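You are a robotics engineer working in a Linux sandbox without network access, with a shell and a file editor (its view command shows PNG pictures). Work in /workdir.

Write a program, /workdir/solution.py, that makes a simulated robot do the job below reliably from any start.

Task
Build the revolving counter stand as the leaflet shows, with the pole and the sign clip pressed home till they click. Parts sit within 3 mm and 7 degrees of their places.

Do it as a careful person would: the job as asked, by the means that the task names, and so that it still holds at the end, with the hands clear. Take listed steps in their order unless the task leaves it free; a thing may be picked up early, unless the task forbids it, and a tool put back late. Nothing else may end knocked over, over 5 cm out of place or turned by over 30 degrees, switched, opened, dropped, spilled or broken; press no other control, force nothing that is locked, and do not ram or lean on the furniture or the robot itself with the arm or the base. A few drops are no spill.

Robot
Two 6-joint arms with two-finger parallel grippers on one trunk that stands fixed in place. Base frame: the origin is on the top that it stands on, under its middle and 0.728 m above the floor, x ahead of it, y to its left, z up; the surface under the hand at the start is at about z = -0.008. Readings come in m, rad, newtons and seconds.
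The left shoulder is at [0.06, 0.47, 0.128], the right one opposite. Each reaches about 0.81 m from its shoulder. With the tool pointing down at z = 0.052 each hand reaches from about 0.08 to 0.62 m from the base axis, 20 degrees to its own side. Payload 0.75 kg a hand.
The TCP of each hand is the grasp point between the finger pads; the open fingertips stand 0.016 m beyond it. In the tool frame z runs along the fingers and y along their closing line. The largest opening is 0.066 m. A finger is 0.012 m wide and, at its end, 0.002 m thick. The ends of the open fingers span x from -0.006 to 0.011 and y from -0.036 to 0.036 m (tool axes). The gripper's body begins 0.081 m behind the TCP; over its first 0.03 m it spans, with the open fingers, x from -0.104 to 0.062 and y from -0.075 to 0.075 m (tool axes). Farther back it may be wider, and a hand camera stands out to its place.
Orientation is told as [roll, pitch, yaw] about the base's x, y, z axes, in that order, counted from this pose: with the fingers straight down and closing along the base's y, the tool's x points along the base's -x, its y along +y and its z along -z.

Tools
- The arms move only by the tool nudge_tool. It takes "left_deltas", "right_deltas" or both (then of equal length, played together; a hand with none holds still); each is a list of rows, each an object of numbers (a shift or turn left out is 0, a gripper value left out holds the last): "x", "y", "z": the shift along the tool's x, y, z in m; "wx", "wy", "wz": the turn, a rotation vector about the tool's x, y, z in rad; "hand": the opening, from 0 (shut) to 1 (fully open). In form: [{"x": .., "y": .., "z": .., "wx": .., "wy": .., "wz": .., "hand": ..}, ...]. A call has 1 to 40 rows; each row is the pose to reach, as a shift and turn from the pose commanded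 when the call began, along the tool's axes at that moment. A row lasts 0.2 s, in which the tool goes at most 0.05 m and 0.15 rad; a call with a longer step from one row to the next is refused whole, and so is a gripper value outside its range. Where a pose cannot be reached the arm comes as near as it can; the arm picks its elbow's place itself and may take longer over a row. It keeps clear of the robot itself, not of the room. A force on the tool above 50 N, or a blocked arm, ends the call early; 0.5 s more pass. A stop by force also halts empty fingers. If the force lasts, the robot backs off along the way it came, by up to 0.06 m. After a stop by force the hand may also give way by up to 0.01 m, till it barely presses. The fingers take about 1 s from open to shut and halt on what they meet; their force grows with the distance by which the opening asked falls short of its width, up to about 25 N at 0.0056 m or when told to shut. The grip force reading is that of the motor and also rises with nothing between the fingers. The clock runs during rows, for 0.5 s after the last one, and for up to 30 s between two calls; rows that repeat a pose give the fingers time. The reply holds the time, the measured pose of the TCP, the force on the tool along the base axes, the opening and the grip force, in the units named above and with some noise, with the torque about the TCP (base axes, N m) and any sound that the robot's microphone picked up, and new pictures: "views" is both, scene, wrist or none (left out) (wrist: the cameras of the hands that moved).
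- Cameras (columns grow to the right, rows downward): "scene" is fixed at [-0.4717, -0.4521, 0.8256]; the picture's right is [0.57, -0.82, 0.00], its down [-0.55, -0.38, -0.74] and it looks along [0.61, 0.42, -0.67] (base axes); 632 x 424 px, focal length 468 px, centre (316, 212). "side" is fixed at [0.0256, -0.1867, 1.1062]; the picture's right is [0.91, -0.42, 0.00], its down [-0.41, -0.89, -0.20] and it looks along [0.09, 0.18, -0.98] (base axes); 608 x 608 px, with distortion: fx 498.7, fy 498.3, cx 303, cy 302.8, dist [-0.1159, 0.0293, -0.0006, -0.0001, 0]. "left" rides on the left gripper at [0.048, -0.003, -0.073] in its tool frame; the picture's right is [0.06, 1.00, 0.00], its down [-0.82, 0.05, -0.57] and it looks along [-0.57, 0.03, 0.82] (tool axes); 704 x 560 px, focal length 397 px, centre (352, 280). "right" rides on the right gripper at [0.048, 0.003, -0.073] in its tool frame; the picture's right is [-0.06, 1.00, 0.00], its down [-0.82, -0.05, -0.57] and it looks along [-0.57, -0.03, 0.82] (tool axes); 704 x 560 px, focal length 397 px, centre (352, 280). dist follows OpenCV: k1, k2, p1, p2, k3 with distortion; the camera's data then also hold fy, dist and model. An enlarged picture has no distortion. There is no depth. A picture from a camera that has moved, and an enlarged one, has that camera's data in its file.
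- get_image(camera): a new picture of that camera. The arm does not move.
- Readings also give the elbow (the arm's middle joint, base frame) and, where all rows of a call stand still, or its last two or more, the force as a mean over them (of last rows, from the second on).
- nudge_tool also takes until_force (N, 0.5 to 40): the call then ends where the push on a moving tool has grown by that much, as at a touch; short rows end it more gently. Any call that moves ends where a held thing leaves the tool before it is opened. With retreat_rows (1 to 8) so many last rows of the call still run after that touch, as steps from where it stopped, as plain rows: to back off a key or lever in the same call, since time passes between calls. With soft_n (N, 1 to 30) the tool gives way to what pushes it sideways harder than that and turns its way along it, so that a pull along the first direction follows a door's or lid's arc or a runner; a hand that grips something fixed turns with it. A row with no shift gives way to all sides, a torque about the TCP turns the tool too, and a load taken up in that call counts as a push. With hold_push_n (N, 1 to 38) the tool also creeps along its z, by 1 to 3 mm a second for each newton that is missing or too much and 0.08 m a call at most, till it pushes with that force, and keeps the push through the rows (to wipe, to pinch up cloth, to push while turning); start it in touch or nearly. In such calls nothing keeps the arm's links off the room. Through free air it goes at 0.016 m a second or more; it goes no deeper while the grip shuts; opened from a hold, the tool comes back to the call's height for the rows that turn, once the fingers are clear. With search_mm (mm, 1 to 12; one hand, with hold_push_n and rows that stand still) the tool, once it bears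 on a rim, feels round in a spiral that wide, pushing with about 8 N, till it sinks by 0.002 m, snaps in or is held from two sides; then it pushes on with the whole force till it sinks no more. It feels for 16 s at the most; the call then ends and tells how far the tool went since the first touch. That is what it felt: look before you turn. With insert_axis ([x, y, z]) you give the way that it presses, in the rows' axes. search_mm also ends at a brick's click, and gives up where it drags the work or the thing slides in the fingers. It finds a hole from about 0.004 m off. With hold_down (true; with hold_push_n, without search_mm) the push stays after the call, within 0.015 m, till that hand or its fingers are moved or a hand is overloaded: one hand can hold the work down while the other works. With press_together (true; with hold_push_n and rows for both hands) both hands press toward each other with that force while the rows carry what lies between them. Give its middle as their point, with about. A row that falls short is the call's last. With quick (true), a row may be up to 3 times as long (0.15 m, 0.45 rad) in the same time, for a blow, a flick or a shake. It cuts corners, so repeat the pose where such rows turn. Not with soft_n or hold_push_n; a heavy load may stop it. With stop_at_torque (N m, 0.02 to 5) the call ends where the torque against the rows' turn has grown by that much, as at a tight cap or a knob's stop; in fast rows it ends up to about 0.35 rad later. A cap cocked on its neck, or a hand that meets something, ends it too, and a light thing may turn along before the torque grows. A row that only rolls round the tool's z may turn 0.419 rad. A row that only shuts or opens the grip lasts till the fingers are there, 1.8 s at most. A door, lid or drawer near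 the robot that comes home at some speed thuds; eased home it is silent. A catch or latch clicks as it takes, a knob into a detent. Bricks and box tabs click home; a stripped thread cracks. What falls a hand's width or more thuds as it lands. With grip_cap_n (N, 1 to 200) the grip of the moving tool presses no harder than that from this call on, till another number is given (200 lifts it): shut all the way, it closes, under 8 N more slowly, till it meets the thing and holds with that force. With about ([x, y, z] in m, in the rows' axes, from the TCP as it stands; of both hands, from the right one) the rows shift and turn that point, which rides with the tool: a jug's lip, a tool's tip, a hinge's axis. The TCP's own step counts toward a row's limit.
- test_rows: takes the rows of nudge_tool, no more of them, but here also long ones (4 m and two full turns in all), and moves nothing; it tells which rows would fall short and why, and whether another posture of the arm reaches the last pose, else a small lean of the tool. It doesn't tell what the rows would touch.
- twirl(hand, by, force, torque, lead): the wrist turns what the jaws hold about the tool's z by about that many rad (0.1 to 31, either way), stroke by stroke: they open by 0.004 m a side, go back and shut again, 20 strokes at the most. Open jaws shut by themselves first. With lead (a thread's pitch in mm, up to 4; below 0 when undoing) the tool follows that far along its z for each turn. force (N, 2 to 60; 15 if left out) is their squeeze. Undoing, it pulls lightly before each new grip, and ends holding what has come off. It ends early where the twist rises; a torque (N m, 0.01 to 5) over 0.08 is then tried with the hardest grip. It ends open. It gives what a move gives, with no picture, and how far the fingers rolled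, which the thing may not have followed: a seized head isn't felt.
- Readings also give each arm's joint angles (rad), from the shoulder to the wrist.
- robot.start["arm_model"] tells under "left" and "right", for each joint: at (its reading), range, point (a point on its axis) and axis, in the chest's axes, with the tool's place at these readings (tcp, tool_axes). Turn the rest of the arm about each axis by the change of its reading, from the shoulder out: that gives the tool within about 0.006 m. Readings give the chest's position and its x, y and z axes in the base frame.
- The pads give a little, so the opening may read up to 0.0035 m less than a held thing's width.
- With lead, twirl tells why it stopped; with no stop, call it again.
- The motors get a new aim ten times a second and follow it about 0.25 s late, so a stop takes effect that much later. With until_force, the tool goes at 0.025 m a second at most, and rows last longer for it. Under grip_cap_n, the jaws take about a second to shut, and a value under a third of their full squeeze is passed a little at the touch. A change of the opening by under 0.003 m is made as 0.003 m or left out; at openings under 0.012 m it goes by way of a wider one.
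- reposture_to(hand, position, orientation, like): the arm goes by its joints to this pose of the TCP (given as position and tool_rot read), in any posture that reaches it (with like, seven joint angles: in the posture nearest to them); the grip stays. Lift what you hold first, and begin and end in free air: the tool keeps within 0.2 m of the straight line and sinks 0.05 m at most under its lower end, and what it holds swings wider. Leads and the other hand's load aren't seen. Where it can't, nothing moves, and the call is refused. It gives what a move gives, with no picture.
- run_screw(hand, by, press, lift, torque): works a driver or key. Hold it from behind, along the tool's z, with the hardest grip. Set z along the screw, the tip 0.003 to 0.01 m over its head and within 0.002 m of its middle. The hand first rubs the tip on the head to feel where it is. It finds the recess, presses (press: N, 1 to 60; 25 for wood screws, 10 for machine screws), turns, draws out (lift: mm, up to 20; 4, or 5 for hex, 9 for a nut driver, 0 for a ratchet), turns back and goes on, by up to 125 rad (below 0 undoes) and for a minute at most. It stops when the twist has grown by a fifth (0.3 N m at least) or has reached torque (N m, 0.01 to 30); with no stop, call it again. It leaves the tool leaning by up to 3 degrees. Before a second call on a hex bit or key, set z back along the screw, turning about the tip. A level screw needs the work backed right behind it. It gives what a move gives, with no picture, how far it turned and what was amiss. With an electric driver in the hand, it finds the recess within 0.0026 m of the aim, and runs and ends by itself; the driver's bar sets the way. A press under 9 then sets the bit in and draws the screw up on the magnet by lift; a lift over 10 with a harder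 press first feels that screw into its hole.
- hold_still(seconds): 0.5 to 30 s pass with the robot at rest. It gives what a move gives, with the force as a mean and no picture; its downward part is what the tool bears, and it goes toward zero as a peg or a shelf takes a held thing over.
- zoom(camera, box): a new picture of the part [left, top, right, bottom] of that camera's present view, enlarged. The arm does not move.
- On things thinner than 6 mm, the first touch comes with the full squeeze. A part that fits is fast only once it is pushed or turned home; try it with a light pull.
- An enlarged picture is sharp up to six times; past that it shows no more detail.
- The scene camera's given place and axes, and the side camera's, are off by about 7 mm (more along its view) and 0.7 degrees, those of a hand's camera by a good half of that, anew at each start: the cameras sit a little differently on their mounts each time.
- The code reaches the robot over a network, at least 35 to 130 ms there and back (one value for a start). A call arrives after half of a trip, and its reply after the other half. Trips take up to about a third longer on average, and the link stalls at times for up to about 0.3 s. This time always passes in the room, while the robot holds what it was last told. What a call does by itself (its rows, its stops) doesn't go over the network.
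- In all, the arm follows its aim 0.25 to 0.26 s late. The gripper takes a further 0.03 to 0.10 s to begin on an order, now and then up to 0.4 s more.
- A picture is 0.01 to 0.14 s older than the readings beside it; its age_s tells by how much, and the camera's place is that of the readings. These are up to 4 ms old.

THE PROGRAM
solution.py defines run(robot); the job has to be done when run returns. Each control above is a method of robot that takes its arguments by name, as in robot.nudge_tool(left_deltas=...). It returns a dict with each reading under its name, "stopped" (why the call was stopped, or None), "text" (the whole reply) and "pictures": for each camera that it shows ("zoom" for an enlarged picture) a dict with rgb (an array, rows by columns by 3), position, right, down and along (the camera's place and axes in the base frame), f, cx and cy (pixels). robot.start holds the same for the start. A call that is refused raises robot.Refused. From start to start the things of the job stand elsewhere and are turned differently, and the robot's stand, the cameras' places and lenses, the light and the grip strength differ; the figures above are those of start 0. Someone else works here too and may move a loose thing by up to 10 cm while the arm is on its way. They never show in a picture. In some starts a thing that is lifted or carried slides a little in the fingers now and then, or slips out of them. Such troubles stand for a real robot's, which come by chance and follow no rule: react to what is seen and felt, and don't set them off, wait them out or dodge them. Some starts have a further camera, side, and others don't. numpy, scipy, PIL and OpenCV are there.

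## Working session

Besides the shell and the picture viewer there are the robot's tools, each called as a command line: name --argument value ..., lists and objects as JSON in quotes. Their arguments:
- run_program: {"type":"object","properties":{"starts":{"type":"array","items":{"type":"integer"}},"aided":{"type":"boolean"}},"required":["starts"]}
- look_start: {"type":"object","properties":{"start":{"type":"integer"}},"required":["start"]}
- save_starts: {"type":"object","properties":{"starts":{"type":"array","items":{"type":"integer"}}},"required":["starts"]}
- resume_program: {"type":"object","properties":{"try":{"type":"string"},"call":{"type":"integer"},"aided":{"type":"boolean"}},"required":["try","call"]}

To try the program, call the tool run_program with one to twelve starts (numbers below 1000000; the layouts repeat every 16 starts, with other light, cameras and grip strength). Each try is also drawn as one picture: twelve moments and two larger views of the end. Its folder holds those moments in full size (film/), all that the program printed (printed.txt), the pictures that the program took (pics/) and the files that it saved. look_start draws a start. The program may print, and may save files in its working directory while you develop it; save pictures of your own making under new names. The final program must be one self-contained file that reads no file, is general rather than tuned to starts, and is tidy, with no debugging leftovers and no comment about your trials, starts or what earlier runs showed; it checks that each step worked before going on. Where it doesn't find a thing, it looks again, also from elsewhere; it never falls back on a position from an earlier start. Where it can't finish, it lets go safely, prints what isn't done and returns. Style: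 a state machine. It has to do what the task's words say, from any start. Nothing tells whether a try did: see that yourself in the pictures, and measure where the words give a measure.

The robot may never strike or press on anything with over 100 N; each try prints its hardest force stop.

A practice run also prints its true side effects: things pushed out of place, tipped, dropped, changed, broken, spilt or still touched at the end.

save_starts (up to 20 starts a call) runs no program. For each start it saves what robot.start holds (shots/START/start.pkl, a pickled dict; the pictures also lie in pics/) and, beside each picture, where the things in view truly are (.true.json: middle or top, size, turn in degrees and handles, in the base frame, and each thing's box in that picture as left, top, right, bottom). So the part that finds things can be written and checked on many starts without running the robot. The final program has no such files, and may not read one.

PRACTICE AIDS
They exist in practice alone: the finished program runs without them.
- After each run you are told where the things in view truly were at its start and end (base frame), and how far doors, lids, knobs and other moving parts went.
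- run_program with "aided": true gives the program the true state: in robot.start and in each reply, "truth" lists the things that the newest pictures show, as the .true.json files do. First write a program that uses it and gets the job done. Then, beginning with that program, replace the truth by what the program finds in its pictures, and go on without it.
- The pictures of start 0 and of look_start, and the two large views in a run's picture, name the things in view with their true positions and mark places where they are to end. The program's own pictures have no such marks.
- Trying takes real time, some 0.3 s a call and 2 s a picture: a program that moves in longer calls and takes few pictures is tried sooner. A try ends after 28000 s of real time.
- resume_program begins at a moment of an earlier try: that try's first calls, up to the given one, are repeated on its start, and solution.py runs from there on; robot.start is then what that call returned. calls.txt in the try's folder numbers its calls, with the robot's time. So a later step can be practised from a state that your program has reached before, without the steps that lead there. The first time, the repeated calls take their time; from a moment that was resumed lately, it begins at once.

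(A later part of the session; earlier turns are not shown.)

```bash
cd /workdir; cat dev/src/s30_vision.py dev/src/s40_chain.py dev/src/s50_belief.py
```

```text
# ---------------------------------------------------------------- fitting shapes to pictures

def ramp(x, low, high):
    return np.clip((x - low) / (high - low), 0, 1)


def colour_fit(rgb):
    """How well colours agree with each of the paints, from 0 to 1, along a new last axis."""
    r, g, b = rgb[..., 0] + 8, rgb[..., 1] + 8, rgb[..., 2] + 8
    top = np.maximum(np.maximum(r, g), b)
    low = np.minimum(np.minimum(r, g), b)
    return np.stack([np.ones_like(r),
                     ramp(r / g, 1.35, 1.7),
                     ramp(top, 50, 110) * ramp(low / top, 0.55, 0.75),
                     ramp(-top, -135, -90) * ramp(low / top, 0.55, 0.72),
                     ramp(r / b, 1.5, 2.1),
                     ramp(r / b, 1.2, 1.5)], -1)


class View:
    """A picture and its lens; pose is the camera's place as the robot reads it."""

    def __init__(self, picture):
        self.rgb = picture["rgb"]
        self.focal = np.array([picture["f"], picture.get("fy", picture["f"])], float)
        self.centre = np.array([picture["cx"], picture["cy"]], float) - 0.5
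        self.dist = picture.get("dist")
        u, _, v = np.linalg.svd(np.array([picture["right"], picture["down"], picture["along"]], float).T)
        self.pose = frame(u @ v, picture["position"])
        self.size = np.array(self.rgb.shape[1::-1])
        self.smooth = cv2.GaussianBlur(self.rgb.astype(np.float32), (0, 0), 0.8)

    def project(self, points):
        xy = points[..., :2] / np.maximum(points[..., 2:], 1e-4)
        if self.dist is not None:
            r2 = np.minimum(np.sum(xy ** 2, -1, keepdims=True), 1.5)
            xy = xy * (1 + self.dist[0] * r2 + self.dist[1] * r2 ** 2)
        return xy * self.focal + self.centre

    def ray(self, pixel):
        seen = (np.asarray(pixel, float) - self.centre) / self.focal
        xy = seen
        for _ in range(5 if self.dist is not None else 0):
            r2 = np.sum(xy ** 2, -1, keepdims=True)
            xy = seen / (1 + self.dist[0] * r2 + self.dist[1] * r2 ** 2)
        return np.concatenate([xy, np.ones(xy.shape[:-1] + (1,))], -1)

    def holds(self, pixels, margin=4):
        return np.all((pixels > margin) & (pixels < self.size - 1 - margin), -1)

    def sample(self, pixels, image=None):
        grid = pixels.reshape(len(pixels), -1, 2).astype(np.float32)
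        image = self.smooth if image is None else image
        values = cv2.remap(image, grid[..., 0], grid[..., 1], cv2.INTER_LINEAR, borderMode=cv2.BORDER_REPLICATE)
        return values.reshape(pixels.shape[:-1] + (-1,))


class Trace:
    """The visible edge samples of a shape at a pose in the camera's frame, and how they move with that pose."""

    def __init__(self, view, shape, pose, scale, blockers=()):
        eye = inv(pose)[:3, 3] / scale
        points, tangent, normal, on, rim = shape.outline(eye)
        placed = apply(pose, points * scale)
        on &= placed[:, 2] > 0.02
        index = np.flatnonzero(on)
        index = index[~hidden(points[index], eye, shape.solids)]
        self.unhidden = len(index)
        index = index[view.holds(view.project(placed[index]))]
        index = index[~hidden(placed[index], np.zeros(3), blockers)]
        self.index, self.points, self.rim = index, placed[index], rim[index]
        self.colour, self.weight = shape.samples[index, 14].astype(int), shape.samples[index, 15]
        self.pixels = view.project(self.points)
        along = unit(view.project(self.points + tangent[index] @ pose[:3, :3].T * 1e-5) - self.pixels)
        outward = view.project(self.points + normal[index] @ pose[:3, :3].T * 1e-5) - self.pixels
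        across = np.c_[-along[:, 1], along[:, 0]]
        self.along = along
        self.across = across * np.where(np.sum(across * outward, 1) < 0, -1, 1)[:, None]
        shift = np.stack([view.project(self.points + axis * 1e-6) - self.pixels for axis in np.eye(3)], -1) / 1e-6
        self.motion = np.concatenate([shift, np.cross((self.points - pose[:3, 3])[:, None], shift)], -1)
        self.slope = np.einsum("ni,nij->nj", self.across, self.motion)
        self.pixel_size = self.points[:, 2] / view.focal[0]
        self.blur = np.hypot(0.45, np.where(self.rim, 0.03 * MM, 0.03 * MM + 0.35 * shape.samples[index, 12])
                             / self.pixel_size)

    def edges(self, view, reach):
        """The offsets of the few best edges across each sample within reach pixels, and their strengths."""
        steps = np.arange(-reach - 3, reach + 4)
        span = np.clip(0.45 * MM / self.pixel_size, 0.7, 3.0)[:, None, None] * np.arange(-2, 3)[:, None]
        grid = (self.pixels[:, None, None] + steps[:, None, None] * self.across[:, None, None]
                + (span * self.along[:, None])[:, None])
        profile = view.sample(grid).mean(2)
        paint = np.take_along_axis(colour_fit(profile), self.colour[:, None, None], 2)[..., 0]
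        level = np.log(profile + 25)
        change = level[:, 2:] - level[:, :-2]
        grey = change.mean(2)
        strength = np.sqrt(grey ** 2 + 2.0 * np.sum((change - grey[..., None]) ** 2, 2))
        left, middle, right = strength[:, 1:-3], strength[:, 2:-2], strength[:, 3:-1]
        peak = (middle >= left) & (middle > right) & view.holds(grid[:, 3:-3, 2], 1)
        fine = 0.5 * (left - right) / np.minimum(left - 2 * middle + right, -1e-9)
        inside = np.maximum(paint[:, :-6], paint[:, 1:-5])
        value = np.where(peak, middle * (0.25 + 0.75 * inside), 0)
        best = np.argsort(-value, 1)[:, :5]
        offset = np.take_along_axis(steps[3:-3] + np.clip(fine, -0.5, 0.5), best, 1)
        return offset, np.take_along_axis(value, best, 1)


class Fit:
    """A pose in the camera's frame, what the edges alone tell about it, and the share of the edges that were found."""

    def __init__(self, pose, scale):
        self.pose, self.scale = pose, scale
        self.info = self.pull = None
        self.share, self.count, self.unhidden = 0.0, 0, 0


EDGE_FLOOR = 0.035


def refine(view, shape, pose, scale, prior, prior_cov, screens, windows):
    """Draw the shape's edges onto the picture's edges, in ever narrower windows (pixels)."""
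    prior_info, fit = np.linalg.inv(prior_cov), Fit(pose, scale)
    for window in windows:
        trace = Trace(view, shape, fit.pose, scale, screens)
        if len(trace.index) < 8:
            return Fit(pose, scale)
        width = np.maximum(window, 2.2 * trace.blur)
        offset, value = trace.edges(view, int(2.5 * width.max()) + 1)
        sure = ramp(value, 0.5 * EDGE_FLOOR, 2.5 * EDGE_FLOOR)
        start, step = gap(fit.pose, prior), np.zeros(6)
        for narrowing in (1.0, 1.0, 0.8, 0.6, 0.5):
            miss = offset - (trace.slope @ step)[:, None]
            scope = np.maximum(width * narrowing, 2.0 * trace.blur)
            near = np.exp(-0.5 * (miss / scope[:, None]) ** 2)
            pick = np.argmax(np.sqrt(value) * near, 1)[:, None]
            miss, near, found = (np.take_along_axis(a, pick, 1)[:, 0] for a in (miss, near, sure))
            trust = trace.weight * found * near / (trace.blur ** 2 + (0.25 * scope) ** 2)
            info, pull = trace.slope.T @ (trace.slope * trust[:, None]), trace.slope.T @ (trust * miss)
            change = np.linalg.solve(info + prior_info, pull - prior_info @ (start + step))
            step += change
        agree = found * np.exp(-0.5 * (miss / (2.2 * trace.blur)) ** 2)
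        fit.pose, fit.info, fit.pull = stepped(fit.pose, step), info, pull - info @ change
        fit.share, fit.count, fit.unhidden = agree @ trace.weight / trace.weight.sum(), len(agree), trace.unhidden
    return fit


def edge_maps(view, shrink):
    """Edge strength by direction, and the fit of the paints, in a picture shrunk by a factor."""
    small = cv2.resize(view.smooth, None, fx=1 / shrink, fy=1 / shrink, interpolation=cv2.INTER_AREA)
    level = np.log(small + 25)
    grey = level.mean(2, keepdims=True)
    level = np.concatenate([grey, 1.4 * (level - grey)], 2)
    dx, dy = cv2.Sobel(level, cv2.CV_32F, 1, 0, scale=0.25), cv2.Sobel(level, cv2.CV_32F, 0, 1, scale=0.25)
    xx, yy, xy = np.sum(dx * dx, 2), np.sum(dy * dy, 2), np.sum(dx * dy, 2)
    direction = 0.5 * np.arctan2(2 * xy, xx - yy)
    strength = (xx + yy) / (xx + yy + (2.5 * EDGE_FLOOR) ** 2)
    maps = [cv2.GaussianBlur(strength * np.maximum(np.cos(2 * direction - k * np.pi / 4), 0) ** 2, (0, 0), 0.9)
            for k in range(8)]
    return np.array(maps), np.moveaxis(colour_fit(small), -1, 0)


def overlay_score(trace, chosen, pixels, maps, shrink):
    """How well the chosen samples overlie edges of their direction and colour, for each set of their places."""
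    (edges, paints), across = maps, trace.across[chosen]
    weight = trace.weight[chosen] * np.where(trace.rim[chosen], 1, 0.6)
    bins = np.round(np.arctan2(across[:, 1], across[:, 0]) * 8 / np.pi).astype(int) % 8
    spots, limit = (pixels + 0.5) / shrink - 0.5, np.array(edges.shape[:0:-1]) - 1
    at = np.clip(np.round(spots).astype(int), 0, limit)
    inner = np.clip(np.round(spots - 1.2 * across).astype(int), 0, limit)
    value = edges[bins, at[..., 1], at[..., 0]] * (0.3 + 0.7 * paints[trace.colour[chosen], inner[..., 1], inner[..., 0]])
    return value @ weight / weight.sum()


def search(view, shape, guess, scale, cov, screens):
    """The few poses around a guess at which the shape's edges best overlie the picture's, and how coarsely."""
    trace = Trace(view, shape, guess, scale, screens)
    if len(trace.index) < 8:
        return [], 1
    root = np.linalg.cholesky(cov)
    chosen = np.unique(np.linspace(0, len(trace.index) - 1, 120).astype(int))
    motion = trace.motion[chosen] @ root
    effect = np.einsum("nij,nik->jk", motion, motion) / len(chosen)
    shrink = float(np.clip(np.sqrt(np.trace(effect) / 2) / 5, 1, max(1, np.ptp(trace.pixels, axis=0).max() / 45)))
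    maps = edge_maps(view, shrink)
    sizes, axes = np.linalg.eigh(effect / shrink ** 2)
    sizes = np.sqrt(np.maximum(sizes, 1e-9))
    random = np.random.default_rng(1)
    draws = np.vstack([np.zeros(6), 1.3 * random.standard_normal((4000, 6))])
    for width, count in ((2.0, 40), (1.2, 24), (0.7, 12), (0.4, 8), (0, 3)):
        pixels = trace.pixels[chosen] + (draws @ motion.reshape(-1, 6).T).reshape(len(draws), -1, 2)
        scores = overlay_score(trace, chosen, pixels, maps, shrink) - 0.002 * np.sum(draws ** 2, 1)
        pool, leaders = draws[np.argsort(-scores)[:600]], []
        while len(pool) and len(leaders) < count:
            leaders.append(pool[0])
            pool = pool[np.linalg.norm((pool - pool[0]) @ axes * sizes, axis=1) > 2.0]
        leaders = np.array(leaders)
        jitter = random.standard_normal((len(leaders), 1500 // count, 6)) * np.minimum(width / sizes, 0.7)
        draws = np.vstack([leaders, (leaders[:, None] + jitter @ axes.T).reshape(-1, 6)])
    return [stepped(guess, root @ draw) for draw in leaders], shrink


def locate(view, shape, guess, scale, cov, screens=()):
    """Search around the guess, and refine the best finds."""
    poses, shrink = search(view, shape, guess, scale, cov, screens)
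    windows = [w for w in (2.5 * shrink, 1.5 * shrink, shrink) if w > 2] + [2, 1.5]
    fits = [refine(view, shape, pose, scale, guess, cov, screens, windows) for pose in poses]
    return max(fits + [Fit(guess, scale)], key=lambda fit: fit.share)


# ---------------------------------------------------------------- kinematics

def spin(axis, angles):
    """Rotations about the y (1) or z (2) axis, for any array of angles."""
    i, j = (axis + 1) % 3, (axis + 2) % 3
    result = np.zeros(np.shape(angles) + (3, 3))
    result[..., axis, axis] = 1
    result[..., i, i] = result[..., j, j] = np.cos(angles)
    result[..., j, i] = np.sin(angles)
    result[..., i, j] = -result[..., j, i]
    return result


class Chain:
    """An arm with a turning base, shoulder, elbow and three-axis wrist; stretched straight up at zero angles."""

    AXES = (2, 1, 1, 2, 1, 2)

    def __init__(self, start, side):
        model = start["arm_model"][side]
        self.slots = [k for k, axis in enumerate(model["axis"]) if np.any(axis)]
        axis, point, at, limits = (np.array(model[key])[self.slots] for key in ("axis", "point", "at", "range"))
        forearm, hand = point[4] - point[2], np.array(model["tcp"]) - point[4]
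        self.signs = np.sign([axis[0] @ EZ, 1, 1, axis[3] @ forearm, 1, axis[5] @ hand])
        self.low, self.high = np.sort(limits * self.signs[:, None], 1).T
        self.shoulder = point[1] + np.round(start["chest position"], 3)
        self.upper = (spin(2, self.signs[0] * at[0]) @ spin(1, at[1])).T @ (point[2] - point[1]) * [1, 0, 1]
        self.forearm, self.hand = np.linalg.norm(forearm), np.linalg.norm(hand)

    def links(self, q):
        """The axes of the six links, and the elbow, the wrist and the TCP; q may be an array of postures."""
        axes = [spin(2, q[..., 0])]
        for k in range(1, 6):
            axes.append(axes[-1] @ spin(self.AXES[k], q[..., k]))
        elbow = self.shoulder + axes[1] @ self.upper
        wrist = elbow + axes[2][..., 2] * self.forearm
        return axes, elbow, wrist, wrist + axes[5][..., 2] * self.hand

    def pose(self, q):
        axes, _, _, tcp = self.links(q)
        return frame(axes[5], tcp)

    def joints(self, q):
        """The direction of each joint's axis and a point on it."""
        axes, elbow, wrist, _ = self.links(q)
        return (np.array([a[:, k] for a, k in zip(axes, self.AXES)]),
                np.array([self.shoulder, self.shoulder, elbow, wrist, wrist, wrist]))

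    def jacobian(self, q, point):
        axes, origins = self.joints(q)
        return np.vstack([np.cross(axes, point - origins).T, axes.T])

    def weight_torque(self, q):
        """Roughly the torque of the arm's own weight about each joint."""
        axes, origins = self.joints(q)
        centres = ((origins[1] + origins[2]) / 2, (origins[2] + origins[3]) / 2, origins[3] + 0.35 * self.hand * axes[5])
        torque = np.zeros(6)
        for centre, weight, joints in zip(centres, (8.0, 8.0, 11.0), (2, 3, 5)):
            torque[:joints] += np.sum(np.cross(centre - origins, -weight * EZ) * axes, 1)[:joints]
        return torque

    def solve(self, pose):
        """The elbow-up posture for a tool pose, or None where the wrist is out of reach."""
        wrist = pose[:3, 3] - pose[:3, 2] * self.hand - self.shoulder
        upper, span = np.linalg.norm(self.upper), np.linalg.norm(wrist)
        bend = (span ** 2 - upper ** 2 - self.forearm ** 2) / (2 * upper * self.forearm)
        if abs(bend) > 1:
            return None
        bend, offset = np.arccos(bend), np.arctan2(self.upper[0], self.upper[2])
        lean = np.arctan2(np.hypot(*wrist[:2]), wrist[2]) - np.arctan2(self.forearm * np.sin(bend),
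                                                                      upper + self.forearm * np.cos(bend))
        q = np.array([heading(wrist), lean - offset, bend + offset, 0, 0, 0])
        rest = (spin(2, q[0]) @ spin(1, q[1] + q[2])).T @ pose[:3, :3]
        q[3:] = heading(rest[:, 2]), np.arccos(np.clip(rest[2, 2], -1, 1)), np.arctan2(rest[2, 1], -rest[2, 0])
        return q

    def slack(self, q):
        """The least angle left to a joint's stop, a stretched elbow or a straight wrist."""
        return min((q - self.low).min(), (self.high - q).min(), q[2] - 0.55, q[4] - 0.2)


# ---------------------------------------------------------------- what the robot believes

class Belief:
    """One Kalman filter over the things' poses, their common scale, the joints' errors and the cameras' mounts."""

    def __init__(self):
        self.cov, self.members = np.zeros((1, 1)) + 0.05 ** 2, []
        self.scale = 1.0

    def enrol(self, member, size):
        count = len(self.cov)
        self.cov = np.pad(self.cov, (0, size))
        self.members.append(member)
        return slice(count, count + size)

    def reset(self, slot, cov):
        self.cov[slot, :] = self.cov[:, slot] = 0
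        self.cov[slot, slot] = cov

    def relation(self, node, other):
        """The node's pose in the frame of another, and how that pose changes with the state."""
        pose, base = node.pose, other.pose
        slope = np.kron(np.eye(2), base[:3, :3].T) @ (node.motion(pose[:3, 3]) - other.motion(pose[:3, 3]))
        return inv(base) @ pose, slope

    def doubt(self, node, other):
        slope = self.relation(node, other)[1]
        return slope @ self.cov @ slope.T

    def expected(self, node, camera, scale):
        """Where a shape drawn at the given scale would seem to be; the fingers have no kind and no scale."""
        pose, slope = self.relation(node, camera)
        if node.kind:
            pose[:3, 3] *= scale / self.scale
            slope[:3, 0] -= pose[:3, 3]
        return pose, slope

    def weigh(self, node, camera, fit):
        """A fit as information and pull, tempered by what a model of edges cannot know."""
        pose, slope = self.expected(node, camera, fit.scale)
        ray, distance = unit(pose[:3, 3]), np.linalg.norm(pose[:3, 3])
        floor = spread(0.05 * MM + 0.0006 * distance, 0.25 * DEG)
        floor[:3, :3] += np.outer(ray, ray) * (0.004 * distance) ** 2
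        temper = np.linalg.inv(6 * np.eye(6) + fit.info @ floor)
        return slope, temper @ fit.info, temper @ (fit.info @ gap(fit.pose, pose) + fit.pull)

    def surprise(self, node, camera, fit):
        """About how many standard deviations the fit lies from what was expected."""
        slope, info, pull = self.weigh(node, camera, fit)
        cov = slope @ self.cov @ slope.T
        miss = np.linalg.solve(np.eye(6) + info @ cov, pull)
        return float(np.sqrt(max(miss @ cov @ miss, 0)))

    def update(self, node, camera, fit):
        prior, total = self.cov, np.zeros(len(self.cov))
        for _ in range(3):
            slope, info, pull = self.weigh(node, camera, fit)
            gain = prior @ slope.T @ np.linalg.inv(np.eye(6) + info @ slope @ prior @ slope.T)
            change = gain @ (pull + info @ slope @ total) - total
            total += change
            self.scale *= 1 + change[0]
            for member in self.members:
                member.correct(change[member.slot])
        cov = prior - gain @ info @ slope @ prior
        self.cov = (cov + cov.T) / 2


class Node:
    """A pose, estimated relative to what carries it."""

    def __init__(self, belief, parent, local, cov, kind=None):
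        self.belief, self.kind, self.slot = belief, kind, belief.enrol(self, 6)
        self.attach(parent, local, cov)

    def attach(self, parent, local, cov):
        self.parent, self.local = parent, local
        self.belief.reset(self.slot, cov)

    def loosen(self, shift, turn):
        self.belief.cov[self.slot, self.slot] += spread(shift, turn)

    def correct(self, change):
        self.local = stepped(self.local, change)

    @property
    def pose(self):
        return self.local if self.parent is None else self.parent.pose @ self.local

    def motion(self, point):
        """How a point that rides on this node moves, and how the node turns, with the filter's state."""
        if self.parent is None:
            slope, axes = np.zeros((6, len(self.belief.cov))), np.eye(3)
        else:
            slope, axes = self.parent.motion(point), self.parent.pose[:3, :3]
        slope[:, self.slot] = np.block([[axes, np.cross(axes.T, point - self.pose[:3, 3]).T],
                                        [np.zeros((3, 3)), axes]])
        return slope
```

```bash
cd /workdir; cat dev/src/s55_arm.py dev/src/s60_plan.py
```

```text
# ---------------------------------------------------------------- driving a soft arm

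FULL_OPENING = 0.066
SLIP = np.array([2.6, 4.0, 4.5, 7.5, 6.0, 4.5]) * 1e-3
SCATTER = np.array([1.2, 2.0, 2.0, 2.0, 2.2, 2.0]) * 1e-3
STIFFNESS = np.array([270.0, 270.0, 230.0, 70.0, 110.0, 35.0])
PLAY = np.array([1.0, 1.2, 1.2, 2.0, 2.0, 2.5]) * 1e-3


class Setback(Exception):
    """A step did not work out."""


class Arm:
    """One arm. Postures are the links' true angles: the motors' readings plus errors that the filter learns."""

    def __init__(self, robot, side, belief):
        self.robot, self.side, self.belief, self.chain = robot, side, belief, Chain(robot.start, side)
        self.slot, self.terms = belief.enrol(self, 18), np.zeros((3, 6))
        belief.reset(self.slot, np.diag(np.r_[np.full(6, 1.8 * DEG), np.array([0, 1.5, 1.5, 12, 12, 0]) * 1e-3,
                                              PLAY] ** 2))
        self.motors = self.command = self.held = self.kind = None
        self.learned, self.sounds = np.zeros((3, 6)), ""
        self.read(robot.start)
        mount = inv(self.chain.pose(self.motors)) @ View(robot.start["pictures"][side]).pose
        self.camera = Node(belief, self, mount, turned_spread(spread(np.array([2.5, 2.5, 5]) * MM, 0.3 * DEG),
                                                              mount[:3, :3]))

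    # the arm as a member of the filter

    def errors(self, q):
        return self.terms[0] + self.terms[1] * self.chain.weight_torque(q) + self.terms[2]

    def correct(self, change):
        self.terms += change.reshape(3, 6)

    @property
    def posture(self):
        return self.motors + self.errors(self.motors)

    @property
    def pose(self):
        return self.chain.pose(self.posture)

    def motion(self, point):
        slope, jacobian = np.zeros((6, len(self.belief.cov))), self.chain.jacobian(self.posture, point)
        slope[:, self.slot] = np.hstack([jacobian, jacobian * self.chain.weight_torque(self.motors), jacobian])
        return slope

    def read(self, reply):
        """Take in a reply: the coarse joint readings are refined by the finer reading of the tool's pose."""
        side = self.side
        q = np.array(reply[side + "_joint angles"])[self.chain.slots] * self.chain.signs
        told = frame(Rotation.from_euler("xyz", reply[side + "_tool_rot"]).as_matrix() @ TOOL_DOWN,
                     reply[side + "_position"])
        pose, trust = self.chain.pose(q), np.array([5, 5, 5, 0.5, 0.5, 0.5]) ** 2
        jacobian = self.chain.jacobian(q, pose[:3, 3])
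        q = q + np.linalg.solve(jacobian.T * trust @ jacobian + np.eye(6), jacobian.T * trust @ gap(told, pose))
        if self.motors is not None:
            kept = np.exp(-np.abs(q - self.motors).sum() / 1.5)
            play = slice(self.slot.stop - 6, self.slot.stop)
            self.terms[2] *= kept
            self.belief.cov[play, :] *= kept
            self.belief.cov[:, play] *= kept
            self.belief.cov[play, play] += np.diag(PLAY ** 2) * (1 - kept ** 2)
        self.motors, self.opening = q, reply[side + "_width"]
        self.force = np.array(reply[side + "_contact_force"])
        self.sounds += " ".join(line for line in reply["text"].splitlines() if "sound" in line)

    # moving

    def lag(self, q, way):
        """How far a motor's aim must lead for it to come to rest at q, moving the given way (or not at all)."""
        torque = self.chain.weight_torque(q)
        sag = np.array([0, -2.86, -1.47, -7.5, -2.6, 0]) * torque
        friction = np.array([2.9, 7.55, 6.24, 2.6, 5.4, 3.7]) + np.array([0, 1.37, 0.4, 0, 0, 0]) * np.abs(torque)
        return (sag + way * friction) * 1e-3 + self.learned[way.astype(int), np.arange(6)]

    def synchronise(self):
        """Give the motors an aim that is known, right where the arm stands."""
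        command = self.motors + self.lag(self.motors, np.zeros(6))
        pose, like = self.chain.pose(command), np.zeros(7)
        like[self.chain.slots] = command * self.chain.signs
        turn = Rotation.from_matrix(pose[:3, :3] @ TOOL_DOWN).as_euler("xyz")
        self.read(self.robot.reposture_to(hand=self.side, position=pose[:3, 3].tolist(), orientation=turn.tolist(),
                                          like=like.tolist()))
        self.command = command

    def send(self, commands, opening=None):
        """Play aims for the motors, one a row, with rows put in where a step would be too long."""
        queue = []
        for before, after in zip([self.command] + list(commands), commands):
            step = gap(self.chain.pose(after), self.chain.pose(before))
            count = int(max(np.linalg.norm(step[:3]) / 0.045, np.linalg.norm(step[3:]) / 0.135)) + 1
            queue += list(np.linspace(before, after, count + 1)[1:])
        while queue:
            origin, rows = inv(self.chain.pose(self.command)), []
            while queue and len(rows) < 40:
                step = gap(origin @ self.chain.pose(queue[0]), np.eye(4))
                if np.linalg.norm(step[3:]) > 2.8:
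                    break
                rows.append(dict(zip(("x", "y", "z", "wx", "wy", "wz"), step.tolist())))
                if opening is not None:
                    rows[-1]["hand"] = min(opening / FULL_OPENING, 1.0)
                last = queue.pop(0)
            reply = self.robot.nudge_tool(**{self.side + "_deltas": rows})
            self.read(reply)
            self.command = last
            if reply["stopped"]:
                self.command = self.motors
                raise Setback("the " + self.side + " arm was " + reply["stopped"])

    def learn(self, way, before):
        rest = self.command - self.motors - self.lag(self.motors, way)
        stuck = np.abs(self.motors - before) < 1.2e-3
        change = np.clip(np.where(stuck, way * 1e-3, 0.3 * rest), -2e-3, 2e-3) * np.abs(way)
        self.learned[way.astype(int), np.arange(6)] += change
        self.learned[1:] = np.clip(self.learned[1:], -8e-3, 8e-3)
        self.learned[0] = self.learned[1:].mean(0)

    def follow(self, postures, opening=None, free=True):
        """Go through postures, one a row, leading each joint by its friction."""
        before = anchor = self.motors
        way, commands = np.zeros(6), []
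        for posture in postures:
            q = posture - self.errors(posture - self.terms[0])
            going = (np.abs(q - anchor) > 0.6 * SLIP) | ((q - anchor) * way > 0)
            way, anchor = np.where(going, np.sign(q - anchor), way), np.where(going, q, anchor)
            commands.append(anchor + self.lag(q, way))
        self.send(commands, opening)
        if free:
            self.learn(way * (np.abs(anchor - before) > 3 * SLIP), before)

    def travel(self, corners, opening=None, pace=0.032):
        """Go through postures along straight lines in the joints, easing in and out."""
        corners = [self.posture] + list(corners)
        dense = np.vstack([np.linspace(a, b, 25)[:-1] for a, b in zip(corners, corners[1:])] + [corners[-1]])
        steps = np.diff(dense, axis=0)
        axes, _, _, tcp = self.chain.links(dense)
        turns = np.linalg.norm(np.diff(axes[5], axis=0), axis=(1, 2)) / np.sqrt(2)
        effort = np.max([np.linalg.norm(np.diff(tcp, axis=0), axis=1) / pace, turns / 0.12,
                         np.abs(steps).max(1) / 0.16], 0)
        clock = np.r_[0, np.cumsum(effort + 1e-9)]
        count = int(clock[-1]) + 3
        rate = np.minimum(np.minimum(np.arange(count) + 1, count - np.arange(count)), 3)
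        times = np.cumsum(rate) / rate.sum() * clock[-1]
        self.follow(np.array([np.interp(times, clock, column) for column in dense.T]).T, opening)

    def reach(self, pose):
        posture = self.chain.solve(pose)
        if posture is None or self.chain.slack(posture) < -0.1:
            raise Setback("a pose is out of the " + self.side + " arm's reach")
        return posture

    def glide(self, goal, pace=0.012, opening=None, free=True):
        """Take the tool to a pose along a straight line."""
        start = self.pose
        step = gap(goal, start)
        count = int(max(np.linalg.norm(step[:3]) / pace, np.linalg.norm(step[3:]) / 0.1)) + 1
        self.follow([self.reach(stepped(start, step * k / count)) for k in range(1, count + 1)], opening, free)

    def miss(self, goal, point):
        """The step that a point on the tool, and the tool's turn, still have to make."""
        pose = self.pose
        return np.r_[apply(goal, point) - apply(pose, point), rotvec(goal[:3, :3] @ pose[:3, :3].T)]

    def nudge(self, goal, point, tolerance, push=0.0, free=True):
        """One small step toward a pose. Joints break loose in jumps, so only those move that are worth the risk."""
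        q, where = self.motors, apply(self.pose, point)
        jacobian = self.chain.jacobian(self.posture, where)
        scaled, miss = jacobian / tolerance[:, None], self.miss(goal, point) / tolerance
        best, lowest = None, np.inf
        for code in range(1, 64):
            chosen = np.array([code >> k & 1 for k in range(6)], bool)
            step, loose = np.zeros(6), chosen.copy()
            while loose.any():
                step[loose] = 0
                step[loose] = np.linalg.solve(scaled[:, loose].T @ scaled[:, loose] + 900 * np.eye(loose.sum()),
                                              scaled[:, loose].T @ (miss - scaled @ step))
                k = np.argmin(np.where(loose, np.abs(step) / SLIP, np.inf))
                if abs(step[k]) >= SLIP[k]:
                    break
                step[k], loose[k] = np.copysign(SLIP[k], step[k]), False
            cost = np.sum((miss - scaled @ step) ** 2) + 0.5 * np.sum((scaled * SCATTER * chosen) ** 2)
            if cost < lowest:
                best, lowest = step, cost
        load = jacobian[:3].T @ (-EZ * push) / STIFFNESS
        way = np.sign(np.where((best == 0) & (np.abs(load) > SLIP), load, best))
        self.send([q + best + self.lag(q + best, way) + load])
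        if free:
            self.learn(way, q)

    def settle(self, goal, point, tolerance, tries=8):
        """Nudge until the pose is met within the tolerances, which widen a little with each try."""
        for k in range(tries):
            if np.abs(self.miss(goal, point) / tolerance).max() < 1 + 0.6 * k / tries:
                return
            self.nudge(goal, point, tolerance)

    def fingers(self, opening):
        self.send([self.command], opening)


# ---------------------------------------------------------------- keeping clear

def lump(pose, centre, half, radius):
    """A rounded box as an obstacle."""
    return pose[:3, :3], apply(pose, centre), np.array(half, float), radius


def bar(a, b, radius):
    a, b = np.array(a, float), np.array(b, float)
    return lump(frame(turn_onto(EZ, b - a), (a + b) / 2), (0, 0, 0), EZ * np.linalg.norm(b - a) / 2, radius)


def hand_balls(opening):
    """Balls (x, y, z, radius) that enclose the gripper in the tool's frame; the last four are the fingertips."""
    balls = [(0, 0, -200, 42), (0, 0, -165, 38), (0, 0, -130, 38), (-78, 0, -108, 33), (-42, 0, -115, 33),
             (51, 0, -80, 14), (32, 0, -100, 24), (0, 50, -100, 28), (0, -50, -100, 28)]
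    for back, radius in ((76, 24), (50, 17), (30, 12), (15, 8), (4, 5)):
        balls += [(3.4 - 0.07 * back, side * (opening / MM / 2 + 1 + 0.26 * back), 16 - back, radius)
                  for side in (-1, 1)]
    return np.array(balls) * MM


def load_balls(kind, local, scale):
    """Balls that enclose a held thing, in the tool's frame."""
    balls = []
    for centre, half, radius in kind.bulk:
        spans = [np.linspace(-h, h, 1 + int(np.ceil(2 * h / 0.024))) if h > 0.004 else [0] for h in half]
        points = centre + np.stack(np.meshgrid(*spans), -1).reshape(-1, 3)
        balls.append(np.c_[apply(local, points * scale), np.full(len(points), radius + 0.002)])
    return np.vstack(balls)


def arm_balls(chain, postures, balls):
    """The centres of the balls of the arm's links and of the given ones on the tool, and all their radii."""
    axes, elbow, wrist, tcp = chain.links(postures)
    links = [elbow + (wrist - elbow) * share for share in (0, 0.2, 0.4, 0.6, 0.8)] + [(elbow + chain.shoulder) / 2]
    centres = np.concatenate([np.stack(links, -2), tcp[..., None, :] + balls[:, :3] @ np.swapaxes(axes[5], -1, -2)], -2)
    return centres, np.r_[0.05, 0.04, 0.035, 0.04, 0.04, 0.04, balls[:, 3]]


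class Space:
    """The room as one arm has to keep clear of it, with given balls on its tool."""

    def __init__(self, chain, balls, obstacles, floor):
        self.chain, self.balls, self.obstacles, self.floor = chain, balls, obstacles, floor

    def clearance(self, postures):
        centres, radii = arm_balls(self.chain, np.asarray(postures), self.balls)
        least = centres[..., 2] - self.floor
        for axes, centre, half, radius in self.obstacles:
            beyond = np.maximum(np.abs((centres - centre) @ axes) - half, 0)
            least = np.minimum(least, np.sqrt(np.einsum("...i,...i", beyond, beyond)) - radius)
        return (least - radii).min(-1)

    def route(self, start, goal, margin=0.025):
        """Postures to pass on a clear way to the goal: the shortest of many tried, with up to two corners."""
        ends = np.clip(self.clearance([start, goal]) - 0.003, None, margin)
        weights = np.array([0.4, 0.4, 0.35, 0.1, 0.15, 0.05])
        random = np.random.default_rng(2)

        def shortfall(routes, samples):
            shares = np.linspace(0, 1, samples)[:, None]
            postures = routes[:, :-1, None] * (1 - shares) + routes[:, 1:, None] * shares
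            needed = np.minimum(ends[0] + 0.25 * np.linalg.norm((postures - start) * weights, axis=-1),
                                ends[1] + 0.25 * np.linalg.norm((postures - goal) * weights, axis=-1))
            return (np.minimum(needed, margin) - self.clearance(postures)).max((1, 2))

        for shares, width in (([], 0), ([0.5], 0.2), ([0.25, 0.75], 0.2), ([0.15, 0.85], 0.35), ([0.1, 0.9], 0.6)):
            count = 400 if shares else 1
            corners = (start + np.outer(shares, goal - start)
                       + random.standard_normal((count, len(shares), 6)) * width * [0.8, 1, 1, 0.5, 0.8, 0.5])
            corners = np.clip(corners, np.maximum(self.chain.low + 0.08, [-9, -9, 0.6, -9, 0.25, -9]),
                              self.chain.high - 0.08)
            routes = np.concatenate([np.tile(start, (count, 1, 1)), corners, np.tile(goal, (count, 1, 1))], 1)
            routes = routes[np.argsort(np.linalg.norm(np.diff(routes, axis=1) * weights, axis=2).sum(1))]
            for batch in np.array_split(routes, 1 + count // 50):
                for route in batch[shortfall(batch, 7) < 0]:
                    if shortfall(route[None], 60)[0] < 0:
                        return route[1:]
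        raise Setback("no clear way was found")
```

```bash
cd /workdir; cat dev/src/s65_scene.py dev/src/s70_job.py dev/debug.py dev/build.py dev/replay.py
```

```text
# ---------------------------------------------------------------- the scene: looking, finding, obstacles

ORIGIN = np.eye(4)
MAST = [bar((0.005, 0, 0.05), (-0.22, 0, 0.8), 0.027), lump(ORIGIN, (0, 0, 0.06), (0.02, 0.02, 0.03), 0.018),
        lump(ORIGIN, (0, 0, 0.01), (0.025, 0.025, 0.012), 0.028)]
UNSEEN_HEIGHT = 0.285
LEAFLET_WIDTH, LEAFLET_LENGTH, LEAFLET_LEAN = 0.42, 0.297, 26 * DEG


def standing(height, lean=0.0):
    """A way to rest: upright, at a height over the table that is known to a millimetre or so."""
    return upright((0, 0, height * MM)), lean


RESTS = {FOOT: [standing(0)], BLOCK: [standing(0)], RING: [standing(0)], HUB: [standing(0)], CLIP: [standing(0)],
         HOOK: [standing(25, 3 * DEG)], CARD: [standing(5, 3 * DEG)]}
HOLDERS = {HOOK: ((-19, -24, -25), (19, 24, -0.5)), CARD: ((-64, -14, -5), (64, 14, 12))}


class Scene:
    def __init__(self, robot):
        self.robot, self.belief = robot, Belief()
        self.arms = [Arm(robot, side, self.belief) for side in ("left", "right")]
        self.table = Node(self.belief, None, upright((0, 0, -0.005)), spread(np.array([0, 0, 6 * MM]), 0))
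        self.things, self.holders, self.rays = [], [], []
        self.leaflet, self.surveyed = [], False
        for arm in self.arms:
            self.sight_fingers(arm, View(robot.start["pictures"][arm.side]))

    def of(self, kind):
        return [thing for thing in self.things if thing.kind is kind]

    def other(self, arm):
        return self.arms[arm is self.arms[0]]

    # obstacles

    def bulk(self, thing):
        scale = self.belief.scale
        return [lump(thing.pose, centre * scale, half * scale, radius) for centre, half, radius in thing.kind.bulk]

    def space(self, arm, opening=None, skip=(), load=None, tips=True):
        """What the arm must keep clear of; load is a (kind, pose in the tool's frame) to carry along."""
        obstacles = MAST + self.leaflet
        for each in self.arms:
            base = upright(each.chain.shoulder)
            obstacles += [lump(base, (-0.05, 0, -0.13), (0.16, 0.105, 0.004), 0.002),
                          lump(base, (-0.04, 0, -0.105), (0.08, 0.04, 0.012), 0.028),
                          lump(base, (0, 0, -0.08), (0.02, 0.02, 0.0), 0.045), lump(base, (0, 0, -0.02), (0, 0, 0), 0.045)]
        other = self.other(arm)
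        _, elbow, wrist, _ = other.chain.links(other.posture)
        obstacles += [bar(other.chain.shoulder, elbow, 0.05), bar(elbow, wrist, 0.045),
                      lump(other.pose, (0, 0, -0.16), (0, 0, 0.04), 0.045),
                      lump(other.pose, (-0.021, 0, -0.105), (0.07, 0.06, 0.012), 0.016),
                      lump(other.pose, (0, 0, -0.036), (0.008, other.opening / 2 + 0.012, 0.04), 0.014)]
        for thing in self.things:
            if thing not in skip and thing.parent is not arm:
                obstacles += self.bulk(thing)
        for owner, pose, low, high in self.holders:
            if owner not in skip:
                obstacles.append(lump(pose, (low + high) / 2 * MM, (high - low) / 2 * MM, 0.0))
        balls = hand_balls(arm.opening if opening is None else opening)
        balls = balls if tips else balls[:-4]
        if load:
            balls = np.vstack([balls, load_balls(*load, self.belief.scale)])
        return Space(arm.chain, balls, obstacles, self.table.pose[2, 3] if self.surveyed else UNSEEN_HEIGHT)

    def screens(self, arm, pose, kind, thing=None):
        """The solids that may hide a thing at this pose in the camera's frame."""
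        scale, back = self.belief.scale, inv(arm.camera.pose)
        solids = moved_solids(finger_shape(arm.opening).screens, inv(arm.camera.local))
        spot = apply(pose, kind.mark * scale)
        for other in self.things:
            centre = apply(back @ other.pose, other.kind.mark * scale)
            nearest = spot * np.clip(centre @ spot / (spot @ spot), 0, 1)
            if other is not thing and np.linalg.norm(centre - nearest) < 0.6 * (kind.size + other.kind.size):
                solids += moved_solids(other.kind.shape.solids, back @ other.pose, scale)
        holders = [(back @ place, low, high) for _, place, low, high in self.holders]
        if thing is None and kind in HOLDERS and (arm.camera.pose @ pose)[2, 2] > 0.9:
            holders.append((pose, *HOLDERS[kind]))
        for place, low, high in holders:
            holder = Shape()
            holder.block(low, high)
            solids += moved_solids(holder.solids, place, scale)
        return solids

    # looking at what is known

    def picture(self, arm, box=None):
        if box is None:
            return View(self.robot.get_image(camera=arm.side)["pictures"][arm.side])
        return View(self.robot.zoom(camera=arm.side, box=[int(edge) for edge in box])["pictures"]["zoom"])

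    def sight_fingers(self, arm, view):
        guess, slope = self.belief.expected(arm, arm.camera, 1.0)
        cov = slope @ self.belief.cov @ slope.T + spread(0.3 * MM, 0.1 * DEG)
        fit = locate(view, finger_shape(arm.opening), guess, 1.0, cov)
        if fit.share > 0.6:
            self.belief.update(arm, arm.camera, fit)

    def sight(self, arm, view, thing, shift=1.5 * MM, turn=1.5 * DEG, least=0.5):
        """Fit a thing where it is expected, give or take a shift and turn in its parent's axes, and learn from it."""
        belief, scale = self.belief, self.belief.scale
        guess, slope = belief.expected(thing, arm.camera, scale)
        slack = spread(shift, turn * np.array([1, 1, thing.kind.period > 0]))
        cov = slope @ belief.cov @ slope.T + slope[:, thing.slot] @ slack @ slope[:, thing.slot].T
        fit = locate(view, thing.kind.shape, guess, scale, cov + spread(0.3 * MM, 0.2 * DEG),
                     self.screens(arm, guess, thing.kind, thing))
        if fit.share < least or fit.count < 20:
            return False
        if belief.surprise(thing, arm.camera, fit) > 4:
            thing.loosen(3 * shift, 3 * turn * np.array([1, 1, thing.kind.period > 0]))
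        belief.update(thing, arm.camera, fit)
        return True

    def framing(self, arm, things, margin=0.012):
        """The part of the camera's picture that shows the things, or None if that is most of it."""
        lens, pixels = View(self.robot.start["pictures"][arm.side]), []
        for thing in things:
            pose = self.belief.expected(thing, arm.camera, self.belief.scale)[0]
            trace = Trace(lens, thing.kind.shape, pose, self.belief.scale)
            room = margin / trace.pixel_size[:, None]
            pixels += [trace.pixels - room, trace.pixels + room]
        pixels = np.clip(np.vstack(pixels), 0, lens.size) if pixels else []
        if not len(pixels) or (np.ptp(pixels, axis=0) / lens.size).max() > 0.8:
            return None
        size = lens.size * max((np.ptp(pixels, axis=0) / lens.size).max(), 0.25)
        corner = np.clip((pixels.min(0) + pixels.max(0) - size) / 2, 0, lens.size - size)
        return np.r_[corner, corner + size]

    def look(self, arm, things, **slack):
        """Take one picture of the things; returns those that were seen in it."""
        view = self.picture(arm, self.framing(arm, things))
        return [thing for thing in things if self.sight(arm, view, thing, **slack)]

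    # finding what is not known

    def open_pixels(self, arm, view):
        """Which pixels show the table within reach, past the fingers and the robot's own stand."""
        pixels = np.stack(np.meshgrid(*(np.arange(2, size, 4) for size in view.size)), -1)
        rays, camera = view.ray(pixels).reshape(-1, 3), arm.camera.pose
        slant = rays @ camera[2, :3]
        depth = np.minimum((self.table.pose[2, 3] - camera[2, 3]) / np.minimum(slant, -1e-6), 2.0)
        spots = apply(camera, rays * depth[:, None])
        free = ~hidden(rays * depth[:, None], np.zeros(3),
                       moved_solids(finger_shape(arm.opening).screens, inv(arm.camera.local)))
        free &= (spots[:, 0] > -0.1) & (np.linalg.norm(spots[:, :2], axis=1) < 0.75)
        mask = free.reshape(pixels.shape[:2]).astype(np.uint8)
        return cv2.resize(mask, tuple(view.size), interpolation=cv2.INTER_NEAREST) > 0

    def guesses(self, arm, view, kind, rests, pixels):
        """The poses, best first, in which the kind's edges fit a patch of its colour."""
        camera, scale, ranked = arm.camera.pose, self.belief.scale, []
        ray = camera[:3, :3] @ view.ray(pixels.mean(0))
        shrink = maps = None
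        for rest, lean in rests:
            period = kind.period if abs(rest[2, 2]) > 0.9 else 2 * np.pi
            for yaw in np.arange(0, period + 1e-6, 12 * DEG if kind.size > 0.08 else 18 * DEG):
                pose = upright(self.table.pose[:3, 3], yaw) @ frame(rest[:3, :3], rest[:3, 3] * scale)
                mark = apply(pose, kind.mark * scale)
                depth = (mark[2] - camera[2, 3]) / min(ray[2], -1e-6)
                span = kind.size * scale / depth * view.focal[0]
                if not 0.25 * span < np.ptp(pixels, axis=0).max() < 2.2 * span:
                    continue
                pose = shifted(pose, camera[:3, 3] + ray * depth - mark)
                trace = Trace(view, kind.shape, inv(camera) @ pose, scale)
                if len(trace.index) < 20:
                    continue
                if maps is None:
                    shrink = max(1.0, span / 36)
                    maps = edge_maps(view, shrink)
                shifts = np.stack(np.meshgrid(np.arange(-7, 8), np.arange(-7, 8)), -1).reshape(-1, 1, 2) * shrink
                chosen = np.unique(np.linspace(0, len(trace.index) - 1, 100).astype(int))
                scores = overlay_score(trace, chosen, trace.pixels[chosen] + shifts, maps, shrink)
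                moved = camera[:3, :3] @ view.ray(pixels.mean(0) + shifts[np.argmax(scores), 0])
                ranked.append((scores.max(), shifted(pose, moved * depth * ray[2] / moved[2] - ray * depth), lean))
        return sorted(ranked, key=lambda entry: -entry[0])

    def detect(self, arm, view, wanted, least=0.72):
        """Look for things of the wanted kinds, each with its ways to rest; returns (fit, kind, lean), best first."""
        camera, scale, found = arm.camera.pose, self.belief.scale, []
        free, paints = self.open_pixels(arm, view), colour_fit(view.smooth)
        for kind, rests in wanted.items():
            mask = ((paints[..., kind.paint] > 0.5) & free).astype(np.uint8)
            count, labels, stats, _ = cv2.connectedComponentsWithStats(mask)
            for label in np.flatnonzero(stats[:, 4] > 60)[1:]:
                pixels = np.argwhere(labels == label)[:, ::-1]
                fits = []
                for score, pose, lean in self.guesses(arm, view, kind, rests, pixels)[:2]:
                    if score > 0.2:
                        guess = inv(camera) @ pose
                        cov = turned_spread(spread(0.04 * kind.size, np.array([3, 3, 6]) * DEG), camera[:3, :3].T)
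                        cov[:3, :3] += np.outer(guess[:3, 3], guess[:3, 3]) * (self.belief.cov[0, 0] + 0.02 ** 2)
                        fit = locate(view, kind.shape, guess, scale, cov, self.screens(arm, guess, kind))
                        if fit.share > least and fit.count > 0.6 * fit.unhidden:
                            fits.append((fit, kind, lean, pose))
                found += sorted(fits, key=lambda entry: -entry[0].share)[:1]
        return sorted(found, key=lambda entry: -entry[0].share)

    def resting(self, pose, kind, lean):
        """The attachment of a thing that rests on the table at about this pose."""
        yaw = 10 * DEG if kind.period or abs(pose[2, 2]) < 0.9 else 0
        return self.table, inv(self.table.pose) @ pose, spread(
            np.array([0.05, 0.05, 1.5 * MM if lean else 0.15 * MM]), np.array([lean + 0.1 * DEG] * 2 + [yaw]))

    def crowded(self, pose, kind):
        spot = apply(pose, kind.mark)
        return any(np.linalg.norm((apply(thing.pose, thing.kind.mark) - spot)[:2]) < 0.028 for thing in self.things)

    def take_stock(self, arm, view, counts, least=0.72):
        """Sight all that is known in a wide picture, and add what is still missing of the counts per kind."""
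        for thing in sorted(self.things, key=lambda each: -each.kind.size):
            if thing.kind is not POLE:
                self.sight(arm, view, thing, least=0.65)
        wanted = {kind: RESTS[kind] for kind in counts if len(self.of(kind)) < counts[kind]}
        for fit, kind, lean, pose in self.detect(arm, view, wanted, least):
            if len(self.of(kind)) < counts[kind] and not self.crowded(pose, kind):
                thing = Node(self.belief, *self.resting(pose, kind, lean), kind)
                self.belief.update(thing, arm.camera, fit)
                self.things.append(thing)


# ---------------------------------------------------------------- the job

COUNTS = {FOOT: 1, BLOCK: 1, RING: 1, HUB: 1, HOOK: 4, CLIP: 1, CARD: 1}
OVERVIEWS = ((0.27, 80, 0, 0), (0.33, 75, 0, 16), (0.29, 55, -55, 0), (0.30, 60, 85, 0), (0.21, 75, 0, -14))


class Job:
    def __init__(self, robot):
        self.scene = Scene(robot)

    def go(self, arm, posture, opening=None):
        load = (arm.held.kind, arm.held.local) if arm.held else None
        space = self.scene.space(arm, max(arm.opening, opening or 0), load=load)
        arm.travel(space.route(arm.posture, posture), opening)

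    def overview(self, arm, radius, bearing, swing, tilt):
        """A posture high over the table; the angles count in degrees toward the robot's middle."""
        inward = -np.sign(arm.chain.shoulder[1]) * DEG
        position = arm.chain.shoulder * [1, 1, 0] + radius * flat(bearing * inward) + EZ * (UNSEEN_HEIGHT + 0.055)
        return arm.reach(frame(tool_axes((bearing + swing) * inward, tilt * DEG), position))

    def park(self, arm):
        self.go(arm, self.overview(arm, 0.2, 50, 0, 0))

    def survey(self):
        scene = self.scene
        for arm in scene.arms:
            arm.synchronise()
            raised = arm.posture
            while arm.chain.pose(raised)[2, 3] < UNSEEN_HEIGHT + 0.055:
                raised[1] -= 0.02
            arm.travel([raised])
        self.park(scene.arms[1])
        for arm in scene.arms:
            for overview in OVERVIEWS:
                self.go(arm, self.overview(arm, *overview))
                scene.take_stock(arm, scene.picture(arm), COUNTS)
            self.park(arm)


def run(robot):
    Job(robot).survey()


# ================================================================ DEV LAYER
import pickle, time, traceback, sys
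np.set_printoptions(precision=4, suppress=True, linewidth=220)
DEV = dict(n=0, log=[], truth=None, out=None, calls=0, scene=None, sights=[], moves=[], t0=time.time())
def say(*a):
    if DEV['out'] is None: DEV['out'] = open('log.txt', 'w')
    print('[%3d]' % DEV['calls'], *a, file=DEV['out'], flush=True)
def mm(v): return np.round(np.asarray(v) * 1e3, 1)
def dg(v): return np.round(np.degrees(v), 1)
class Spy:
    def __init__(self, robot): self.robot, self.start, self.Refused = robot, robot.start, robot.Refused
    def __getattr__(self, name):
        def call(**kw):
            r = getattr(self.robot, name)(**kw); DEV['calls'] += 1
            if r.get('truth'): DEV['truth'] = r['truth']
            keep = dict(r)
            keep['pictures'] = {k: {**p, 'rgb': cv2.imencode('.png', p['rgb'])[1]} for k, p in r.get('pictures', {}).items()}
            DEV['log'].append((name, kw, keep))
            if r.get('stopped'): say('STOPPED', r['stopped'])
            for line in r['text'].splitlines():
                if not line.startswith(('time', 'left', 'right', 'chest')) and name == 'nudge_tool': say('TEXT', line[:200])
            return r
        return call
def paint(view, shape, pose, scale, screens, im, col):
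    t = Trace(view, shape, pose, scale, screens)
    for u in t.pixels: cv2.circle(im, (int(u[0] * 16), int(u[1] * 16)), 16, col, -1, cv2.LINE_AA, 4)
    return t
_locate = locate
def locate(view, shape, guess, scale, cov, screens=()):
    fit = _locate(view, shape, guess, scale, cov, screens); DEV['fit'] = (fit, guess, screens)
    if not hasattr(view, 'im'):
        DEV['n'] += 1; view.im = view.rgb[..., ::-1].copy(); view.name = 'v%03d.jpg' % DEV['n']
    t = paint(view, shape, fit.pose, scale, screens, view.im, (0, 255, 255) if fit.share > 0.7 else (255, 255, 0) if fit.share > 0.5 else (255, 0, 255))
    if len(t.pixels): cv2.putText(view.im, '%.2f' % fit.share, tuple(int(v) for v in t.pixels.max(0)), 0, 0.45, (255, 255, 255), 1)
    cv2.imwrite(view.name, view.im, [cv2.IMWRITE_JPEG_QUALITY, 92])
    return fit
_update = Belief.update
def update(self, node, camera, fit):
    s = self.surprise(node, camera, fit); before = inv(camera.parent.pose) @ node.pose
    _update(self, node, camera, fit); after = inv(camera.parent.pose) @ node.pose; e = gap(after, before)
    say('   v%03d' % DEV['n'], camera.parent.side[0], (node.kind.name if node.kind else 'fingers').ljust(12), 'share %.2f n %3d surprise %.1f' % (fit.share, fit.count, s), 'moved', mm(e[:3]), dg(e[3:]), 'at', mm(node.pose[:3, 3]), 's %.4f' % self.scale)
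Belief.update = update
_sight = Scene.sight
def sight(self, arm, view, thing, *a, **k):
    ok = _sight(self, arm, view, thing, *a, **k); fit = DEV['fit'][0]
    if not ok and fit.count: say('   v%03d' % DEV['n'], arm.side[0], thing.kind.name, 'NOT SEEN share %.2f n %d/%d' % (fit.share, fit.count, fit.unhidden))
    return ok
Scene.sight = sight
_settle = Arm.settle
def settle(self, goal, point, tolerance, *a, **k):
    c = DEV['calls']; m0 = self.miss(goal, point); r = _settle(self, goal, point, tolerance, *a, **k); m = self.miss(goal, point)
    say('   settle', DEV['calls'] - c, 'from', mm(m0[:3]), 'to', mm(m[:3]), dg(m[3:])); return r
Arm.settle = settle
_learn = Arm.learn
def learn(self, way, before):
    DEV['moves'].append((self.side, way.copy(), before, self.motors, self.command, self.chain.weight_torque(self.motors), self.lag(self.motors, way))); _learn(self, way, before)
Arm.learn = learn
_init = Scene.__init__
def init(self, robot): DEV['scene'] = self; _init(self, robot)
Scene.__init__ = init
def report():
    sc = DEV['scene']
    say('scale %.4f +- %.4f table' % (sc.belief.scale, np.sqrt(sc.belief.cov[0, 0])), mm(sc.table.pose[2, 3]))
    for a in sc.arms: say(a.side, 'offsets', dg(a.terms[0]), 'flex', mm(a.terms[1]), 'learned', mm(a.learned[1]), mm(a.learned[2]))
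    for t in sc.things: say(t.kind.name.ljust(12), mm(t.pose[:3, 3]), 'yaw', dg(heading(t.pose[:3, 0])), 'tilt', dg(t.pose[:2, 2]))
_run = run
def run(robot):
    try: _run(Spy(robot))
    except Exception: say(traceback.format_exc()); print(traceback.format_exc()[-700:])
    report(); say('real %.0f s, cpu %.0f s' % (time.time() - DEV['t0'], time.process_time()))
    if not DEV.get('replay'): pickle.dump((robot.start, DEV['log'], DEV['moves']), open('rec.pkl', 'wb'))
import glob,sys,os
os.chdir(os.path.dirname(os.path.abspath(__file__)))
src=''.join(open(f).read() for f in sorted(glob.glob('src/s*.py')))
open('final.py','w').write(src)
extra=''.join(open(f).read() for f in sys.argv[1:] if f!='final')
open('../solution.py','w').write(src if 'final' in sys.argv else src+extra+open('debug.py').read())
compile(open('../solution.py').read(),'solution.py','exec'); print(len(src.splitlines()),'lines')
"""replay.py RUN : feed recorded replies to the current solution.py (pictures and moves in recorded order)"""
import sys,os,pickle,cv2,glob
rec=glob.glob(f'/workdir/runs/{sys.argv[1]}*/rec.pkl')[0]
start,log,_=pickle.load(open(rec,'rb'))
out='/workdir/dev/rp/'+sys.argv[1]; os.makedirs(out,exist_ok=True); os.chdir(out)
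for f in glob.glob('*.jpg'): os.remove(f)
class Fake:
    Refused=ValueError
    def __init__(s): s.start=start; s.i=0
    def __getattr__(s,name):
        def call(**kw):
            if s.i>=len(log): raise EOFError('end of record')
            n,k,r=log[s.i]; s.i+=1
            assert (n in('zoom','get_image'))==(name in('zoom','get_image')),(s.i,n,name)
            r=dict(r); P={a:{**p,'rgb':cv2.imdecode(p['rgb'],1)} for a,p in r['pictures'].items()}
            if P: p=list(P.values())[0]; P={'zoom':p,'left':p,'right':p}
            r['pictures']=P; return r
        return call
g={}; exec(compile(open('/workdir/solution.py').read(),'solution.py','exec'),g); g['DEV']['replay']=True; g['run'](Fake())
```

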